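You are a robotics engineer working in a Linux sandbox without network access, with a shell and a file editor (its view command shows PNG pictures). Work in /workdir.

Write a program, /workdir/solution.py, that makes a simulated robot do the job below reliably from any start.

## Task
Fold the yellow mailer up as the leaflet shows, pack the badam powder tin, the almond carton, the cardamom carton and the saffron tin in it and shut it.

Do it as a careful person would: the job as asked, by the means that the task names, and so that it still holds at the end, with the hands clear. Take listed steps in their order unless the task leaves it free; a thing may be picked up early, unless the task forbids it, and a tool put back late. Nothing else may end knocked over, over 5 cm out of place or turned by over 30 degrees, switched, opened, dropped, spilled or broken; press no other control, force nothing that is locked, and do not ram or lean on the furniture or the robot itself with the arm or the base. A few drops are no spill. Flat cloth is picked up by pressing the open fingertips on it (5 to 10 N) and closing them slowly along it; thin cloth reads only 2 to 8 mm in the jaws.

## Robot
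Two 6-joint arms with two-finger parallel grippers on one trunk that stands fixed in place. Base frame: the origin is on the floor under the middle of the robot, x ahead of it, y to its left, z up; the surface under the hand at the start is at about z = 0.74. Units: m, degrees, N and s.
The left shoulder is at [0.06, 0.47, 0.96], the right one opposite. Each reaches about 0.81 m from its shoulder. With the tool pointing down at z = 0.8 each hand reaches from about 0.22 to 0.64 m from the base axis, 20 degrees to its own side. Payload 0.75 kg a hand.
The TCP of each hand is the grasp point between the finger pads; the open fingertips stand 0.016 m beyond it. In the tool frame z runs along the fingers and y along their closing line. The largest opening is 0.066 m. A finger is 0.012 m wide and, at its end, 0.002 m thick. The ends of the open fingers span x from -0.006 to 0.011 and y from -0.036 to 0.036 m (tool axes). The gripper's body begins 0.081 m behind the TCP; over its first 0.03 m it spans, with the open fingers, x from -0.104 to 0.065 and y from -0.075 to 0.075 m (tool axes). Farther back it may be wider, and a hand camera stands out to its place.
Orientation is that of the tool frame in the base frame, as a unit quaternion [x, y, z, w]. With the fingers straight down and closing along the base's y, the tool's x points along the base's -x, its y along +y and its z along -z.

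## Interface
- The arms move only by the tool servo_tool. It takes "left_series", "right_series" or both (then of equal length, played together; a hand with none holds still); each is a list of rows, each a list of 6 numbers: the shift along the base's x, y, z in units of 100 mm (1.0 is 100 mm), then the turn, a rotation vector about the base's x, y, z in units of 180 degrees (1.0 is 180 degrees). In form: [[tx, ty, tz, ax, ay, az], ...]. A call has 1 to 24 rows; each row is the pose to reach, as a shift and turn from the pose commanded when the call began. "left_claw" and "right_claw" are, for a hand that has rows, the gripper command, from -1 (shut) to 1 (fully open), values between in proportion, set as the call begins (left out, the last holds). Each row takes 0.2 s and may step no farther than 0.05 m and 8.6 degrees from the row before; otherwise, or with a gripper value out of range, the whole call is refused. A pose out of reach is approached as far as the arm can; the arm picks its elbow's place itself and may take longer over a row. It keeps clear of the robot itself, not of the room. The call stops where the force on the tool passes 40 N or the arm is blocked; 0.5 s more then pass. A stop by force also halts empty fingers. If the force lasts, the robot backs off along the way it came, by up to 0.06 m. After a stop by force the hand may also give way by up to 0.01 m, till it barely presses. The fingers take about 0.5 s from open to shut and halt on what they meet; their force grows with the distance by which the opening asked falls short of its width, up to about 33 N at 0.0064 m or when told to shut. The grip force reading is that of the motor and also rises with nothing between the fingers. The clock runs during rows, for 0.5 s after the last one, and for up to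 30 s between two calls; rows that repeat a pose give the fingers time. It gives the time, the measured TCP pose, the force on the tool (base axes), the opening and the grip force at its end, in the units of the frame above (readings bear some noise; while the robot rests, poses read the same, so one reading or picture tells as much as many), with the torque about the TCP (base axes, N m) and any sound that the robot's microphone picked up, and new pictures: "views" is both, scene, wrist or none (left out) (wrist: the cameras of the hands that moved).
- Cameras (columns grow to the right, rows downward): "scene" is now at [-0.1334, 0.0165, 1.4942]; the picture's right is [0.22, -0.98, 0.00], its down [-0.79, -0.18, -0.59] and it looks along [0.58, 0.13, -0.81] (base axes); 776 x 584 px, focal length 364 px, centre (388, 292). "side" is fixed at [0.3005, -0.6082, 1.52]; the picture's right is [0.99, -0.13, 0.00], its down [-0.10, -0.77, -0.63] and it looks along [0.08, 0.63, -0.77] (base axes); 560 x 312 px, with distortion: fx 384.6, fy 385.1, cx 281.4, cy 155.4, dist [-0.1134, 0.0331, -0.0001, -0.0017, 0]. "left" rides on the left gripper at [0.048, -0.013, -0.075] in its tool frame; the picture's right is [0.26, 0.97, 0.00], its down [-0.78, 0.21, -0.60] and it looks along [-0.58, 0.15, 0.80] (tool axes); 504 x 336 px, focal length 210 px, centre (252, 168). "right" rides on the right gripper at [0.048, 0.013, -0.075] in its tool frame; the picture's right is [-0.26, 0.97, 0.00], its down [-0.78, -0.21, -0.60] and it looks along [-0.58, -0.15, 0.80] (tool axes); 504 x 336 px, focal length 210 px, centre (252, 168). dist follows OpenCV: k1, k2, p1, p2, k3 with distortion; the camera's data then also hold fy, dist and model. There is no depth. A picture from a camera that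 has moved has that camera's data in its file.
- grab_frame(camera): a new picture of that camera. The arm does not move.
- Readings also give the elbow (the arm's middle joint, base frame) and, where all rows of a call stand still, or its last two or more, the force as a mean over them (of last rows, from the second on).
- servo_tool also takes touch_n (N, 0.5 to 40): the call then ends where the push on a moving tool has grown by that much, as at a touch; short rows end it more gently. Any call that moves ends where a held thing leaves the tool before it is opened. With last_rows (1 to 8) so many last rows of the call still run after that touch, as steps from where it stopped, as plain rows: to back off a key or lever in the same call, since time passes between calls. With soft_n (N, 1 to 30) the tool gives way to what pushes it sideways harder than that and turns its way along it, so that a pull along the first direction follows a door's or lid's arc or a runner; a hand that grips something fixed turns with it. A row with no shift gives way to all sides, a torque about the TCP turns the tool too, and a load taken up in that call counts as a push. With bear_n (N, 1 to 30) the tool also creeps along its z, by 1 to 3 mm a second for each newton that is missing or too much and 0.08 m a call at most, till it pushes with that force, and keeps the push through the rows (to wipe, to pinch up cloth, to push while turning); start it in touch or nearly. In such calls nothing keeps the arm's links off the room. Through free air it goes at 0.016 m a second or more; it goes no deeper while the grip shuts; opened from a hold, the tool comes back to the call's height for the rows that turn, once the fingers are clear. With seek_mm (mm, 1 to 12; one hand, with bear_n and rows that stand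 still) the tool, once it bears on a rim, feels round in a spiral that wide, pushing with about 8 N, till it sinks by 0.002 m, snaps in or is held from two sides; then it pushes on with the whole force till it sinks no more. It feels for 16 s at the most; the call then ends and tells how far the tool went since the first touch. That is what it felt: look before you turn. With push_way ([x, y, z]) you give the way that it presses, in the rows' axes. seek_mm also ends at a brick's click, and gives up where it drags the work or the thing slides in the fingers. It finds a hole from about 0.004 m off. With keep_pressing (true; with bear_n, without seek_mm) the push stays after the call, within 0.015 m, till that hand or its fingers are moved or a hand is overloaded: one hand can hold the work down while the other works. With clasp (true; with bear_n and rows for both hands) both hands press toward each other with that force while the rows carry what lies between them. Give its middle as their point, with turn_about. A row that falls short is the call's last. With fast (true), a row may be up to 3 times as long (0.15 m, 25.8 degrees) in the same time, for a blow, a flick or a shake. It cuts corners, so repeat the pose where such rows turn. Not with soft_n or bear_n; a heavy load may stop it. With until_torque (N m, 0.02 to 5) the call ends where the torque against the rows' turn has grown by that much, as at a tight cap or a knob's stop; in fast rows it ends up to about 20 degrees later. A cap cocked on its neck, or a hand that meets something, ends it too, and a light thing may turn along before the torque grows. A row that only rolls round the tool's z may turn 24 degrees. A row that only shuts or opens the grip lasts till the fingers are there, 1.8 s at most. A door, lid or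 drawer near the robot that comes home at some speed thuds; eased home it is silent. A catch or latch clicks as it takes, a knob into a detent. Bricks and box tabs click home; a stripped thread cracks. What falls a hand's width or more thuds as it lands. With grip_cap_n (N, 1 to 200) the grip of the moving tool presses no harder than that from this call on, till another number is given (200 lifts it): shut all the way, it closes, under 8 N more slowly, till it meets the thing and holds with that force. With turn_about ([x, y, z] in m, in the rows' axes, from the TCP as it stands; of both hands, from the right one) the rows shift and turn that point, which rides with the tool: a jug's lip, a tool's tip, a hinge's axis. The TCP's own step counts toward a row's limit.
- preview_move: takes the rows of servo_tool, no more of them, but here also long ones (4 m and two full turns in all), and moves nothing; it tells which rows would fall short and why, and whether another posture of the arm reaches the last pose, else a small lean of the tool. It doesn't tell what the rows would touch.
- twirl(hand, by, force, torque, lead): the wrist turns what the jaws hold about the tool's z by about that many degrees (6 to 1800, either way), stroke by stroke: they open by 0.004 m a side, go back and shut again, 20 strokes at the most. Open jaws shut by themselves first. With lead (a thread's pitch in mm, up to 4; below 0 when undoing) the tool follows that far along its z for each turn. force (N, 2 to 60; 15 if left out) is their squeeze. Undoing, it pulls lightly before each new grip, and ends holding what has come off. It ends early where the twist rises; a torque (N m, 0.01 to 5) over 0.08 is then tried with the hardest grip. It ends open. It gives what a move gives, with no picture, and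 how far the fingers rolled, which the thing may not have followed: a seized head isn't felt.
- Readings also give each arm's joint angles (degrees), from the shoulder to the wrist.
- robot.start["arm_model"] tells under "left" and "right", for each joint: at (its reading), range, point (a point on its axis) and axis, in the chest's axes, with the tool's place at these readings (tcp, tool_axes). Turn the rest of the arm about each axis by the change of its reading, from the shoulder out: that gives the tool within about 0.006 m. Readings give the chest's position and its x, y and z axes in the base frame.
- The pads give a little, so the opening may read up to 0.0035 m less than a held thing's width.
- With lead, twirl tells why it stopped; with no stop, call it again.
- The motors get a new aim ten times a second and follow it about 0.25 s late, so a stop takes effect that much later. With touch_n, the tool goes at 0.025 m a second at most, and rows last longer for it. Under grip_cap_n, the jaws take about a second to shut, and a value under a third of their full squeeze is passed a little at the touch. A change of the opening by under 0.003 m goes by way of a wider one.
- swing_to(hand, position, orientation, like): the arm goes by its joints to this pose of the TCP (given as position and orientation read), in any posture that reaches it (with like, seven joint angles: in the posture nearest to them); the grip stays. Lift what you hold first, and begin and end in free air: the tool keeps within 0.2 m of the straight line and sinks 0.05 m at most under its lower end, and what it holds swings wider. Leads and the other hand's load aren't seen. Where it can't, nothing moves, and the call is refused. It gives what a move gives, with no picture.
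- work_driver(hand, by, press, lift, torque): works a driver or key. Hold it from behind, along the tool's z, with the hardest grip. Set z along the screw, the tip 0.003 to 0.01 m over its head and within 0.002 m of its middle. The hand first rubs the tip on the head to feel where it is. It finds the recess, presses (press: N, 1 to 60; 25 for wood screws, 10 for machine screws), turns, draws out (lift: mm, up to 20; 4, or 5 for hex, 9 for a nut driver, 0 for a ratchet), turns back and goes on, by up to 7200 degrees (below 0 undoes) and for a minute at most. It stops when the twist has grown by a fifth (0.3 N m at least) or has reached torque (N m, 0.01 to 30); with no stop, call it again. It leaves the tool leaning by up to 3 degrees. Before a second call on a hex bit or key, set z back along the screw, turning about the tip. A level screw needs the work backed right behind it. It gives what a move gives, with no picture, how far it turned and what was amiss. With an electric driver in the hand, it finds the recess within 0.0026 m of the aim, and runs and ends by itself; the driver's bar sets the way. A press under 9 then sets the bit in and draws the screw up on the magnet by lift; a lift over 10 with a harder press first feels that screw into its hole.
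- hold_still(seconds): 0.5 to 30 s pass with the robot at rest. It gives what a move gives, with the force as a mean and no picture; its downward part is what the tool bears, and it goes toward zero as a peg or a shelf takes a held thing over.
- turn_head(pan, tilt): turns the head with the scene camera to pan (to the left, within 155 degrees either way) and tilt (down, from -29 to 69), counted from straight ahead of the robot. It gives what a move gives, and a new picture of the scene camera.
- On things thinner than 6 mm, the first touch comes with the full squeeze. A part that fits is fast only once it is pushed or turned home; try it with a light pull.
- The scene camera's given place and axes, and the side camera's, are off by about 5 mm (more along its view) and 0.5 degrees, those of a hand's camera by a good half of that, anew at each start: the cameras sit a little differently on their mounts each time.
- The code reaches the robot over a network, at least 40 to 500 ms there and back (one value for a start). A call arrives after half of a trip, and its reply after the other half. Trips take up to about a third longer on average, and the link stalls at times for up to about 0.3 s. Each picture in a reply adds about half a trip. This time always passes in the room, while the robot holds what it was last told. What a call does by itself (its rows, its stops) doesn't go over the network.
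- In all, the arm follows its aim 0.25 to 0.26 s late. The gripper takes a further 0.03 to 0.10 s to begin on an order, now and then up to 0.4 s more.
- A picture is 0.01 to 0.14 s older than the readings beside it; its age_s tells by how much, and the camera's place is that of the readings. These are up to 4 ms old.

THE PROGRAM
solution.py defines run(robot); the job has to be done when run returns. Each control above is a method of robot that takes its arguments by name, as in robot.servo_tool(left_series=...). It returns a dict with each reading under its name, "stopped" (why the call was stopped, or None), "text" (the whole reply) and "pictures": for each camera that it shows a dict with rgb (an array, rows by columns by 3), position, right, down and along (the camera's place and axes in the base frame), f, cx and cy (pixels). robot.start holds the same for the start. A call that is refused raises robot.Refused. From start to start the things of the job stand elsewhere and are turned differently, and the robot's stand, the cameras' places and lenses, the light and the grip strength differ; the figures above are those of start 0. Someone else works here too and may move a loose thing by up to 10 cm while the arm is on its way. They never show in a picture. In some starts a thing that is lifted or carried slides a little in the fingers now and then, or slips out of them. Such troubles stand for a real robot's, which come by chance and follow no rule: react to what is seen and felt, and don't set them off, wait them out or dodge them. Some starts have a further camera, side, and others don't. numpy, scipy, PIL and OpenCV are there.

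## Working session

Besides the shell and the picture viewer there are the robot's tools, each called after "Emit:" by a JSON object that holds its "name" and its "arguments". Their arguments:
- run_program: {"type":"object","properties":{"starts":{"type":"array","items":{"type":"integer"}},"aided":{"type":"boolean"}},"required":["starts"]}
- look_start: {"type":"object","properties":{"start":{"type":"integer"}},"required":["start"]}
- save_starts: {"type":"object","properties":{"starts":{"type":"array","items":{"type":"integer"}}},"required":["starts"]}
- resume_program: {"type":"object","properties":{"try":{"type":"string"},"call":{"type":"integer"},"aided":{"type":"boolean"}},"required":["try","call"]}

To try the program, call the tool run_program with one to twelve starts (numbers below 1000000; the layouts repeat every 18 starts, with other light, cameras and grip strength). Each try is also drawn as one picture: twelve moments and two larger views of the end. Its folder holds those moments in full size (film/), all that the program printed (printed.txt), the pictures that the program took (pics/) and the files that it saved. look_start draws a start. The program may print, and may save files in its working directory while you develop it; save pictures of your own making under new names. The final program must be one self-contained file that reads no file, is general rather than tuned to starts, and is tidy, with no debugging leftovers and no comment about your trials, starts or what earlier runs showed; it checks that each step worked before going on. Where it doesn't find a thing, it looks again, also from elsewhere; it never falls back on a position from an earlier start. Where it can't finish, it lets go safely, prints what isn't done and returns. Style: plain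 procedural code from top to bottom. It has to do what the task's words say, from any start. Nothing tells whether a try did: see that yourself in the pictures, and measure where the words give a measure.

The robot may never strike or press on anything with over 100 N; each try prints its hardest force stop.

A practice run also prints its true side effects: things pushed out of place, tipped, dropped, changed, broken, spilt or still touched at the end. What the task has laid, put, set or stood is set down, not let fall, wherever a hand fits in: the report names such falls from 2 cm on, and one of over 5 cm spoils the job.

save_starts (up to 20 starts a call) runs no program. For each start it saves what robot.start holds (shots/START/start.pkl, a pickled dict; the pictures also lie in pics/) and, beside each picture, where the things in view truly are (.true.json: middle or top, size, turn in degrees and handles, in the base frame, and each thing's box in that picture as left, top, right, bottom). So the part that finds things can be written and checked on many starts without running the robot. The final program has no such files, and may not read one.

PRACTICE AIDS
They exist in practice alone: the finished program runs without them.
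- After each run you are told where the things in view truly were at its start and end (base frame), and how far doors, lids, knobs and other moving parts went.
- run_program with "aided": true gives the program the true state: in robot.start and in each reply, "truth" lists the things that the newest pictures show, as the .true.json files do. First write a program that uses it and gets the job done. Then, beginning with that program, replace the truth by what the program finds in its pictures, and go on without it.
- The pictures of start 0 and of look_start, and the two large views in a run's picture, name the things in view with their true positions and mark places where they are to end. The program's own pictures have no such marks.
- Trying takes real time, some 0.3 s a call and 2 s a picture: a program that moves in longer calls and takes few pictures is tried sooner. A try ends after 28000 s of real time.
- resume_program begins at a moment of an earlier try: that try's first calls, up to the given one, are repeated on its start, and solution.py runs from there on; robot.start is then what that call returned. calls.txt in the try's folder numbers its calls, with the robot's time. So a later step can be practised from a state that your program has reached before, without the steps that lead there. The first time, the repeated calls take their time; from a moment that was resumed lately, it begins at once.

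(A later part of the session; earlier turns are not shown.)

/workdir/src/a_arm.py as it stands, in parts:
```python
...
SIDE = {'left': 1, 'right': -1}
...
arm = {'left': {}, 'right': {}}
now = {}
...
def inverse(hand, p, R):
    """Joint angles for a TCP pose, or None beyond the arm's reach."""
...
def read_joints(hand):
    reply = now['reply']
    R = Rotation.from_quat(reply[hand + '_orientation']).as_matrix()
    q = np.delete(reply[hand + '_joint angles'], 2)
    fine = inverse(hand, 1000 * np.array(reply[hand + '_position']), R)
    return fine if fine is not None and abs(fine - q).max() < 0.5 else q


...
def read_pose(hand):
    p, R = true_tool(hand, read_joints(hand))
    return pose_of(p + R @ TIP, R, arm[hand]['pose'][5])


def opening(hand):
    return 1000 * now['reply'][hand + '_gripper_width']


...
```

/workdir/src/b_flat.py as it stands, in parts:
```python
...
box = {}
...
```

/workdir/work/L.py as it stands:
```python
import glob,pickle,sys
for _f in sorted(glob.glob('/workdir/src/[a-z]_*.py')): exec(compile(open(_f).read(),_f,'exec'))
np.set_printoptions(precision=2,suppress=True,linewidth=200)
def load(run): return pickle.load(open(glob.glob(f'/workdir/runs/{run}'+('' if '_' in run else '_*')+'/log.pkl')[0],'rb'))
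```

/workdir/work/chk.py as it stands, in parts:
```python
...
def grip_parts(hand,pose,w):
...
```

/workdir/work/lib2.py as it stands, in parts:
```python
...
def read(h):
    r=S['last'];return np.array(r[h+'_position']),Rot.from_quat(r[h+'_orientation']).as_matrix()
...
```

View /workdir/work/a.png

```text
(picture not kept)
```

```bash
cd /workdir && python3 - <<'E'
exec(open('work/L.py').read());exec(open('work/chk.py').read())
for l in load('063'):
    if l['n'] in (343,344,345,348,349):
        st=l['after'];arm.update(st['arm']);box.update(st['box']);now['reply']=r=l['r']
        print(l['n'],r['text'].split('head pan')[1][20:300],[k for k in r if 'reach' in k])
        for h in SIDE:
            q=read_joints(h);print('  ',h,'q-plan',q-arm[h]['q'],'sent-q',inverse(h,*arm[h]['sent'])-q,'play',arm[h]['play'].round(1),r[h+'_wrist_force'])
        if l['n']==344:
            G={h:grip_parts(h,read_pose(h),opening(h))[0] for h in SIDE}
            print(sorted((round(cKDTree(A).query(B)[0].min()),a,b) for a,A in G['left'].items() for b,B in G['right'].items())[:4])
E
```

```text
343  []
   left q-plan [ 0.12 -0.06 -0.57 -0.25 -0.14  0.26] sent-q [ 0.03 -0.49  0.28  0.47 -0.37 -0.43] play [ 1.  1.  1.  1. -1. -1.] [2.2, -1.4, 4.6]
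   right q-plan [-0.05  0.18 -0.27 -0.34  0.37  0.09] sent-q [ 0.2  -0.6   0.07  0.   -0.06  0.08] play [ 1.  1.  1. -1.  1.  1.] [-0.2, -1.6, 5.5]
344  []
   left q-plan [-0.5  -1.76 -0.72  0.34 -0.15 -0.33] sent-q [ 0.65 -0.99  0.48 -0.43 -0.36  0.5 ] play [ 1. -1.  1. -1. -1.  1.] [10.1, -9.4, 7.7]
   right q-plan [ 0.28  0.59 -0.29  0.02  0.38  0.06] sent-q [-0.13 -1.02  0.09 -0.36 -0.07  0.11] play [ 1.  1.  1. -1.  1.  1.] [-1.0, 0.0, 0.4]
[(52, 'finger', 'brk'), (58, 'finger', 'finger'), (58, 'finger', 'rail'), (69, 'rail', 'brk')]
345  []
   left q-plan [-0.29 -1.77 -0.38  0.27 -0.28 -0.28] sent-q [ 0.44 -0.98  0.14 -0.37 -0.22  0.45] play [ 1. -1.  1. -1. -1.  1.] [5.6, -4.6, 3.8]
   right q-plan [ 0.27  0.59 -0.21 -0.08  0.34  0.08] sent-q [-0.12 -1.01  0.02 -0.25 -0.03  0.09] play [ 1.  1.  1. -1.  1.  1.] [-1.8, -0.7, 1.2]
348  []
   left q-plan [-0.12 -1.76 -0.12  0.1  -0.41 -0.28] sent-q [ 0.27 -0.99 -0.12 -0.19 -0.09  0.45] play [ 1. -1.  1. -1. -1.  1.] [3.4, -1.2, 1.0]
   right q-plan [ 0.06  0.18 -0.26  0.45 -0.28 -0.31] sent-q [ 0.09  2.22  0.46 -1.26 -0.47  0.08] play [ 1.   1.  -0.5  1.  -1.  -1. ] [-1.7, -4.1, 24.1]
349  []
   left q-plan [ 0.26 -0.69 -0.02  0.01 -0.33 -0.15] sent-q [-0.11  0.12 -0.28 -0.38 -0.07  0.32] play [ 1.  1.  1. -1. -1.  1.] [-1.9, -1.6, 6.7]
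   right q-plan [ 0.1   0.17 -0.28  0.31 -0.39  0.06] sent-q [ 0.05  2.23  0.49 -1.12 -0.37 -0.28] play [ 1.   1.  -0.5  1.  -1.  -1. ] [3.4, 0.6, 23.5]
```

```bash
cd /workdir; ls; ls src work runs; wc src/*.py
```

```text
pics
runs
shots
solution.py
src
start0
work
runs:
002_start1
003_start1
004_start1
005_start1
006_start6
007_start1
008_start1
009_start1
010_start1
011_start1
012_start1
013_start1
014_start1
015_start1
016_start1
016_start13
016_start17
016_start22
017_start1
018_start1
019_start1
019_start13
020_start1
021_start1
022_start1
023_start1
024_start1
025_start1
026_start1
027_start1
028_start1
029_start1
030_start1
031_start1
032_start1
033_start1
034_start1
035_start1
036_start1
037_start1
038_start1
039_start1
040_start1
041_start1
042_start1
043_start1
044_start1
045_start1
046_start1
047_start1
048_start1
049_start1
050_start1
051_start1
052_start1
053_start1
054_start1
055_start1
056_start1
057_start1
058_start1
059_start1
060_start1
061_start1
062_start1
063_start1

src:
a_arm.py
b_flat.py
c_card.py
dev.py
e_fold.py
f_pack.py
g_lid.py

work:
L.py
a.png
b.png
blank.png
calib.pkl
calibx.pkl
chk.py
film.py
fit1.py
fit2.py
fit3.py
fit4.py
fit5.py
fit6.py
fit7.py
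fit8.py
fit9.py
geo.py
kin.py
lg.py
lib0.py
lib1.py
lib2.py
m.py
mk.sh
mont.py
sheet.py
sheet0.png
sheet1.png
t.py
t2.py
v.py
vis0.py
  227  1184  8815 src/a_arm.py
  143   885  6851 src/b_flat.py
   44   307  2251 src/c_card.py
   63   243  3913 src/dev.py
  249  1349 10210 src/e_fold.py
   53   369  2500 src/f_pack.py
   66   361  2821 src/g_lid.py
  845  4698 37361 total
```

```bash
cd /workdir; cat src/a_arm.py src/b_flat.py src/c_card.py
```

```text
import re

import cv2
import numpy as np
from scipy.optimize import least_squares
from scipy.spatial.transform import Rotation

SIDE = {'left': 1, 'right': -1}
OTHER = {'left': 'right', 'right': 'left'}
TABLE = 740.0
UPPER_ARM, FOREARM, HAND = np.array([59.6, 0, 300]), 300.0, 199.8
JOINT_STIFFNESS = np.array([130, 125, 200, 60, 60, 20])
TIP = np.array([2.5, 0, 16])
UP, PUSH = np.eye(7)[[2, 6]]
DOWN = np.diag([-1.0, 1, -1])
arm = {'left': {}, 'right': {}}
now = {}


class Failed(Exception):
    pass


def turn(vector):
    return cv2.Rodrigues(np.radians(np.asarray(vector, float)))[0]


def rx(a):
    return turn([a, 0, 0])


def ry(a):
    return turn([0, a, 0])


def rz(a):
    return turn([0, 0, a])


def turn_vector(R):
    return np.degrees(Rotation.from_matrix(R).as_rotvec())


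def wrapped(angle, period=360):
    return (angle + period / 2) % period - period / 2


def forward(hand, q):
    """TCP place and axes at the six joint angles, with each joint's point and axis."""
    s = SIDE[hand]
    shoulder = np.array([60, 470 * s, 960])
    R0 = rz(-s * q[0])
    R1 = R0 @ ry(q[1])
    R2 = R1 @ ry(q[2] - 90)
    R3 = R2 @ rx(-s * q[3])
    R = R3 @ ry(q[4]) @ rx(-s * q[5]) @ ry(90)
    elbow = shoulder + R1 @ UPPER_ARM
    wrist = elbow + FOREARM * R2[:, 0]
    points = np.array([shoulder, shoulder, elbow, wrist, wrist, wrist])
    axes = np.array([[0, 0, -s], R0[:, 1], R0[:, 1], -s * R2[:, 0], R3[:, 1], -s * R[:, 2]])
    return wrist + HAND * R[:, 2], R, points, axes


def inverse(hand, p, R):
    """Joint angles for a TCP pose, or None beyond the arm's reach."""
    s = SIDE[hand]
    w = p - HAND * R[:, 2] - [60, 470 * s, 960]
    d, upper = np.linalg.norm(w), np.linalg.norm(UPPER_ARM)
    if d > upper + FOREARM - 1:
        return None
    heading = np.degrees(np.arctan2(w[1], w[0]))
    rise = np.degrees(np.arcsin(w[2] / d))
    a = np.degrees(np.arccos((upper ** 2 + d * d - FOREARM ** 2) / (2 * upper * d)))
    b = np.degrees(np.arccos((FOREARM ** 2 + d * d - upper ** 2) / (2 * FOREARM * d)))
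    lift = 90 - rise - a - np.degrees(np.arctan2(UPPER_ARM[0], UPPER_ARM[2]))
    rest = (rz(heading) @ ry(b - rise)).T @ R @ ry(-90)
    roll, pitch, spin = Rotation.from_matrix(rest).as_euler('XYX', degrees=True)
    return np.array([-s * heading, lift, 90 + b - rise - lift, -s * roll, pitch, -s * spin])


def sag_and_friction(hand, q, push=0):
    """Degrees by which each joint gives under the arm's weight and a downward push, and by which it sticks."""
    p, R, points, axes = forward(hand, q)
    lever = 2.1 * (points[2] - points[1]) / 300 + (points[3] - points[2]) / 300 + 0.35 * R[:, 2]
    sag = axes @ np.cross(lever, [0, 0, -1]) * [0, 0.63, 0.25, 1.1, 0.1, 0]
    give = np.degrees(np.cross(axes, p + R @ TIP - points)[:, 2] / 1000 * push / JOINT_STIFFNESS)
    return sag + give, [0.15, 0.4, 0.4, 0.13, 0.25, 0.17] + np.array([0, 0.45, 0, 0, 0, 0]) * abs(sag)


def true_tool(hand, q, errors=None):
    """Where the TCP really is at these joint readings."""
    errors = arm[hand]['errors'] if errors is None else errors
    p, R = forward(hand, q + errors[:6])[:2]
    return p + errors[6:9], R


def axes_of(pose):
    """A pose is the fingertips' x, y, z, the lean of the fingers along x and y, the yaw and the downward push."""
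    return turn([pose[4], -pose[3], 0]) @ rz(pose[5]) @ DOWN


def joints_for(hand, pose):
    R, errors = axes_of(pose), arm[hand]['errors']
    q = inverse(hand, pose[:3] - R @ TIP - errors[6:9], R)
    if q is None:
        return None
    q = q - errors[:6]
    return q if max(abs(q[3]), abs(q[5])) < 173 and 8 < q[4] < 125 and q[1] < 70 else None


def read_joints(hand):
    reply = now['reply']
    R = Rotation.from_quat(reply[hand + '_orientation']).as_matrix()
    q = np.delete(reply[hand + '_joint angles'], 2)
    fine = inverse(hand, 1000 * np.array(reply[hand + '_position']), R)
    return fine if fine is not None and abs(fine - q).max() < 0.5 else q


def pose_of(tip, R, near_yaw):
    z = R[:, 2]
    lean = z[:2] / max(np.hypot(*z[:2]), 1e-9) * np.degrees(np.arccos(min(-z[2], 1)))
    level = turn([lean[1], -lean[0], 0]).T @ R @ DOWN
    return np.r_[tip, lean, near_yaw + wrapped(np.degrees(np.arctan2(level[1, 0], level[0, 0])) - near_yaw), 0]


def read_pose(hand):
    p, R = true_tool(hand, read_joints(hand))
    return pose_of(p + R @ TIP, R, arm[hand]['pose'][5])


def opening(hand):
    return 1000 * now['reply'][hand + '_gripper_width']


def holding_command(hand):
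    """About what the robot commands to keep an arm where it stopped."""
    q = read_joints(hand)
    arm[hand]['synced'] = False
    return forward(hand, q - sag_and_friction(hand, q)[0])[:2]


def take_over(hand):
    """Carry on from where the arm is."""
    arm[hand].update(pose=read_pose(hand), q=read_joints(hand), sent=holding_command(hand))


def sync(hand):
    """In free air, command an arm to where it is, so that the pose that rows count from is known again."""
    if not arm[hand]['synced']:
        reply, q = now['reply'], read_joints(hand)
        ask('swing_to', hand=hand, position=reply[hand + '_position'], orientation=reply[hand + '_orientation'], like=reply[hand + '_joint angles'])
        arm[hand].update(sent=forward(hand, q)[:2], synced=True)


def rows_through(paths, step, swing):
    """Commands that take the hands through their waypoints together, with sag and friction made up for."""
    rows = {hand: [] for hand in paths}
    for i in range(1, max(map(len, paths.values()))):
        legs = {hand: path[[min(i - 1, len(path) - 1), min(i, len(path) - 1)]] for hand, path in paths.items()}
        n = max(max(np.linalg.norm((b - a)[:3]) / step, np.linalg.norm((b - a)[3:]) / swing) for a, b in legs.values())
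        for hand, (a, b) in legs.items():
            for pose in np.linspace(a, b, int(n) + 2)[1:]:
                q = joints_for(hand, pose)
                if q is None:
                    raise Failed(f'the {hand} hand cannot reach {pose.round()}')
                last = rows[hand][-1] if rows[hand] else arm[hand]
                play = np.clip(last['play'] + (q - last['q']) / 0.15, -1, 1)
                sag, friction = sag_and_friction(hand, q, pose[6])
                rows[hand].append(dict(pose=pose, q=q, play=play, sent=forward(hand, q - sag + friction * play)[:2]))
                (p0, R0), (p1, R1) = last['sent'], rows[hand][-1]['sent']
                if np.linalg.norm(p1 - p0) > 49 or np.linalg.norm(turn_vector(R1 @ R0.T)) > 8.4:
                    return rows_through(paths, 0.8 * step, 0.8 * swing)
    return rows


def series(hand, rows):
    p0, R0 = arm[hand]['sent']
    return [np.r_[(row['sent'][0] - p0) / 100, turn_vector(row['sent'][1] @ R0.T) / 180].tolist() for row in rows]


def move(paths, step=30, swing=6, dwell=0, grip=None, squeeze=200, views=None):
    """Take the hands through their waypoints; grip maps a hand to its opening in mm."""
    rows = rows_through({hand: np.vstack([arm[hand]['pose'], path]) for hand, path in paths.items()}, step, swing)
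    rows = {hand: mine + mine[-1:] * dwell for hand, mine in rows.items()}
    done, count = 0, len(next(iter(rows.values())))
    while done < count:
        end = min(done + 24, count)
        call = dict(views=views) if views and end == count else {}
        for hand in rows:
            call[hand + '_series'] = series(hand, rows[hand][done:end])
            if grip and hand in grip:
                call.update({hand + '_claw': float(np.clip(grip[hand] / 33 - 1, -1, 1)), 'grip_cap_n': squeeze})
        reply = ask('servo_tool', **call)
        for hand in rows:
            arm[hand].update(rows[hand][end - 1])
        released = re.search(r'row (\d+).*left the tool', reply['stopped'] or '')
        if released:
            end = done + max(int(released[1]) - 2, 0)
            for hand in SIDE:
                rows.setdefault(hand, [{key: arm[hand][key] for key in ('pose', 'q', 'play', 'sent')}] * count)
                arm[hand]['sent'] = holding_command(hand)
        elif reply['stopped'] or any('out of reach' in key for key in reply):
            for hand in SIDE if reply['stopped'] else rows:
                take_over(hand)
            raise Failed(reply['stopped'] or 'a pose was out of reach')
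        done = end


def ask(control, **arguments):
    try:
        reply = getattr(now['robot'], control)(**arguments)
    except now['robot'].Refused as refusal:
        raise Failed(str(refusal))
    if 'clock' in reply:
        now['reply'] = reply
    now['clicks'] += str(reply.get('heard')).count('click')
    return reply


def begin(robot):
    now.update(robot=robot, reply=robot.start, clicks=0)
    for hand in SIDE:
        arm[hand].update(errors=np.zeros(15), play=np.zeros(6), pose=np.zeros(7))
        take_over(hand)
        sync(hand)


CARD = 2.8
HALF_OUTLINE = [(-129, 12), (-129, 104), (-126.7, 106), (-124, 142.5), (-111, 166.2), (-70, 166.2), (-66.5, 167), (-66.5, 171.3),
                (-62.8, 172), (-62.8, 178), (-60, 238.3), (-47, 238.3), (-46, 241), (-24, 241), (-23, 238.3)]
HALF_OUTLINE += [(-u, v) for u, v in HALF_OUTLINE[:1:-1]]
HALF_OUTLINE += [(129, 104), (133.3, 105), (141, 117.7), (160, 134.3), (186, 150), (233.5, 150), (252, 97), (259, 97), (260, 92), (295, 92),
                 (305, 89.2), (312.2, 82), (315, 72)]
OUTLINE = np.array(HALF_OUTLINE + [(u, -v) for u, v in HALF_OUTLINE[::-1]])
ERROR_SPREAD = np.array([1, 0.5, 0.5, 3.5, 3.5, 3.5, 12, 4, 2, 3, 3, 4, 0.3, 0.3, 0.3])
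box = {}


def at(u, v, w, lean_u=0, lean_v=0, yaw=0):
    """A pose given in the mailer's frame."""
    R = rz(box['yaw'])
    return np.r_[R @ [u, v, w] + [box['x'], box['y'], TABLE], R[:2, :2] @ [lean_u, lean_v], yaw + box['yaw'], 0]


def on(hand, u, v, w, lean_u=0, lean_v=0, yaw=0):
    """A pose in the mailer's frame as written for the left side, mirrored for the right."""
    s = SIDE[hand]
    return at(u, s * v, w, lean_u, s * lean_v, s * yaw)


def in_box(point):
    return (point[..., :3] - [box['x'], box['y'], TABLE]) @ rz(box['yaw'])


def shifted(camera, change):
    return dict(camera, p=camera['p'] + change[:3], R=turn(change[3:]) @ camera['R'])


def view_of(name, reply):
    """A picture with the camera's place as given; of a hand's camera, also its mount and the joints."""
    picture = reply['pictures'][name]
    camera = dict(name=name, rgb=picture['rgb'], f=picture['f'], centre=np.array([picture['cx'], picture['cy']]) - 0.5,
                  p=1000 * np.array(picture['position']), R=np.array([picture['right'], picture['down'], picture['along']]).T)
    if name in SIDE:
        q = read_joints(name)
        p, R = forward(name, q)[:2]
        camera.update(q=q, mount=((camera['p'] - p) @ R, R.T @ camera['R']))
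        return mounted(camera, arm[name]['errors'])
    return shifted(camera, now.get('head error', np.zeros(6)))


def mounted(camera, errors):
    p, R = true_tool(camera['name'], camera['q'], errors)
    return dict(camera, p=p + R @ (camera['mount'][0] + errors[9:12]), R=R @ turn(errors[12:]) @ camera['mount'][1])


def project(camera, points):
    d = (points - camera['p']) @ camera['R']
    return d[..., :2] / np.maximum(d[..., 2:], 5) * camera['f'] + camera['centre']


def sample(image, pixels):
    pixels = np.asarray(pixels, np.float32)
    return cv2.remap(image, pixels[..., 0], pixels[..., 1], cv2.INTER_LINEAR)


def along_edges(corners, spacing):
    """Points along an open polygon's longer edges, with their directions."""
    points, directions = [], []
    for a, b in zip(corners[:-1], corners[1:]):
        length = np.linalg.norm(b - a)
        n = max(int(length / spacing), 1) if length > 7.2 else 0
        points += [a + (i + 0.5) / n * (b - a) for i in range(n)]
        directions += [(b - a) / length] * n
    return np.array(points), np.array(directions)


def fit_camera(camera, reaches, stiffness):
    """Move a camera till the flat blank's outline lies on the edges between card and table."""
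    flat, direction = along_edges(np.c_[OUTLINE, 0 * OUTLINE[:, 0]], 5)
    foot = flat @ rz(box['yaw']).T + [box['x'], box['y'], TABLE]
    direction = direction @ rz(box['yaw']).T
    rgb = camera['rgb'].astype(np.float32)
    light = rgb.sum(2) + 20
    warm = rgb[..., 0] - rgb[..., 2]
    green = cv2.GaussianBlur((rgb[..., 1] - rgb[..., 0]) / light, (0, 0), 1)
    total = np.zeros(6)
    for reach in reaches:
        moved = shifted(camera, total)
        pixel = project(moved, foot)
        normal = (project(moved, foot + direction) - pixel)[:, ::-1] * [1, -1]
        normal /= np.linalg.norm(normal, axis=1, keepdims=True)
        upper = ((project(moved, foot + [0, 0, CARD]) - pixel) * normal).sum(1) > 0
        edge = foot + np.outer(upper, [0, 0, CARD])
        pixel = project(moved, edge)
        k = np.arange(-reach - 3, reach + 3.1, 0.5)
        line = pixel[:, None] + normal[:, None] * k[:, None]
        yellow, level = sample(warm / light, line), sample(warm, line)
        fall = level[:, 4:-8] - level[:, 8:-4]
        score = fall * ((yellow[:, :-12] > 0.12) & (yellow[:, 12:] < 0.05) & (sample(green, line)[:, 12:] > 0.025))
        best = score.argmax(1)
        good = (score.max(1) > 4) & ((foot - moved['p']) @ moved['R'][:, 2] > 30)
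        weight = np.maximum(fall, 0) ** 2 * (abs(np.arange(fall.shape[1]) - best[:, None]) <= 4)
        found = pixel + normal * ((weight * k[6:-6]).sum(1) / (weight.sum(1) + 1e-9))[:, None]
        hold = np.maximum(stiffness, np.repeat([reach / 10 if reach > 10 else 0, 0], 3))

        def misfit(change):
            return np.r_[((project(shifted(camera, change), edge) - found) * normal).sum(1)[good], change * hold]

        fit = least_squares(misfit, total, loss='cauchy', f_scale=reach / 6)
        total = fit.x
    return total, fit.jac.T @ fit.jac, int((abs(fit.fun[:-6]) < 0.7).sum()), int(good.sum())


def fit_arm(hand, sightings):
    """The joint offsets, shift of the arm and error of the camera's mount that explain the sightings."""
    def misfit(errors):
        parts = [errors / ERROR_SPREAD]
        for seen, weight in sightings:
            model = mounted(seen, errors)
            parts.append(weight @ np.r_[model['p'] - seen['p'], turn_vector(model['R'] @ seen['R'].T)])
        return np.concatenate(parts)

    fit = least_squares(misfit, arm[hand]['errors'], loss='soft_l1', x_scale=ERROR_SPREAD)
    arm[hand]['errors'] = fit.x
    return np.mean(abs(fit.fun[15:]))


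def parked(hand):
    return np.array([330, 330 * SIDE[hand], 950, 0, 0, 0, 0])


def calibrate():
    stations = [(0, 200, 110, 0, 0, -90), (0, 150, 70, 0, 0, -45), (-60, 130, 70, 0, 0, 0), (0, 130, 60, 0, -40, 0), (-20, 150, 70, 25, 0, 0),
                (60, 130, 70, 0, -45, -90), (150, 130, 70, -20, -20, -90), (100, 150, 70, 0, 0, -135), (60, 140, 70, 0, -20, -180),
                (-70, 150, 60, 20, 0, -90)]
    sightings = {hand: [] for hand in SIDE}
    for station in stations:
        move({hand: on(hand, *station) for hand in SIDE}, dwell=1, views='wrist', grip=dict(left=66, right=66))
        for hand in SIDE:
            camera = view_of(hand, now['reply'])
            change, information, close, found = fit_camera(camera, (40, 30, 20, 12, 8, 5, 4, 4), 0.05)
            if close > 40 and close > 0.6 * found:
                spread = np.linalg.inv(information) + np.diag(np.repeat([0.3, 0.05], 3) ** 2)
                sightings[hand].append((shifted(camera, change), np.linalg.cholesky(np.linalg.inv(spread)).T))
                chi = fit_arm(hand, sightings[hand])
    for hand in SIDE:
        print(hand, len(sightings[hand]), round(fit_arm(hand, sightings[hand]), 2), arm[hand]['errors'][:12])


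def panel_table():
    """Each panel's parent, a point of its crease, the way it extends from there, and its outline on the flat blank."""
    def both_halves(half):
        return half + [(u, -v) for u, v in half[::-1]]

    ear = [(70, 104.8), (70, 166.2), (111, 166.2), (124, 142.5), (126.7, 104.8)]
    panels = {
        'base': (None, (0, 0), (1, 0), both_halves([(-66.5, 108.2), (66.5, 108.2)])),
        'front wall': ('base', (-66.5, 0), (-1, 0), both_halves([(-119, 4), (-129, 11), (-129, 104.8), (-66.5, 104.8)])),
        'back wall': ('base', (66.5, 0), (1, 0), both_halves([(66.5, 104.8), (129.1, 104.8)])),
        'lid': ('back wall', (129.1, 0), (1, 0), both_halves([(129.1, 96.8), (259.1, 96.8)])),
        'tuck flap': ('lid', (259.1, 0), (1, 0), both_halves([(259.1, 92), (295, 92), (305, 89.2), (312.2, 82), (315, 72)]))}
    for side, s in SIDE.items():
        for name, parent, outline in (
                ('front ear', 'front wall', [(-u, v) for u, v in ear[::-1]]),
                ('back ear', 'back wall', ear),
                ('lid wing', 'lid', [(132, 96.8), (133.3, 105), (141, 117.7), (160, 134.3), (186, 150), (233.5, 150), (252, 96.8)]),
                ('outer wall', 'base', [(-66.5, 108.2), (-66.5, 171.3), (66.5, 171.3), (66.5, 108.2)]),
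                ('wall top', side + ' outer wall', [(-62.8, 171.3), (-62.8, 178.1), (62.8, 178.1), (62.8, 171.3)]),
                ('inner wall', side + ' wall top', [(-62.8, 178.1), (-60, 239.3), (60, 239.3), (62.8, 178.1)])):
            panels[f'{side} {name}'] = (parent, (0, s * outline[0][1]), (0, s), [(u, s * v) for u, v in outline[::s]])
    return panels


PANELS = panel_table()
fold = dict.fromkeys(PANELS, 0.0)


def panel_frame(name, angles):
    """The turn and shift that take a panel from the flat blank to its folded place, in the mailer's frame."""
    parent, crease, outward = PANELS[name][:3]
    if parent is None:
        return np.eye(3), np.zeros(3)
    R, t = panel_frame(parent, angles)
    hinge = np.r_[crease, CARD / 2]
    bent = R @ turn(angles.get(name, 0) * np.array([outward[1], -outward[0], 0]))
    return bent, t + (R - bent) @ hinge


def spot(name, point, angles):
    R, t = panel_frame(name, angles)
    return point @ R.T + t
```

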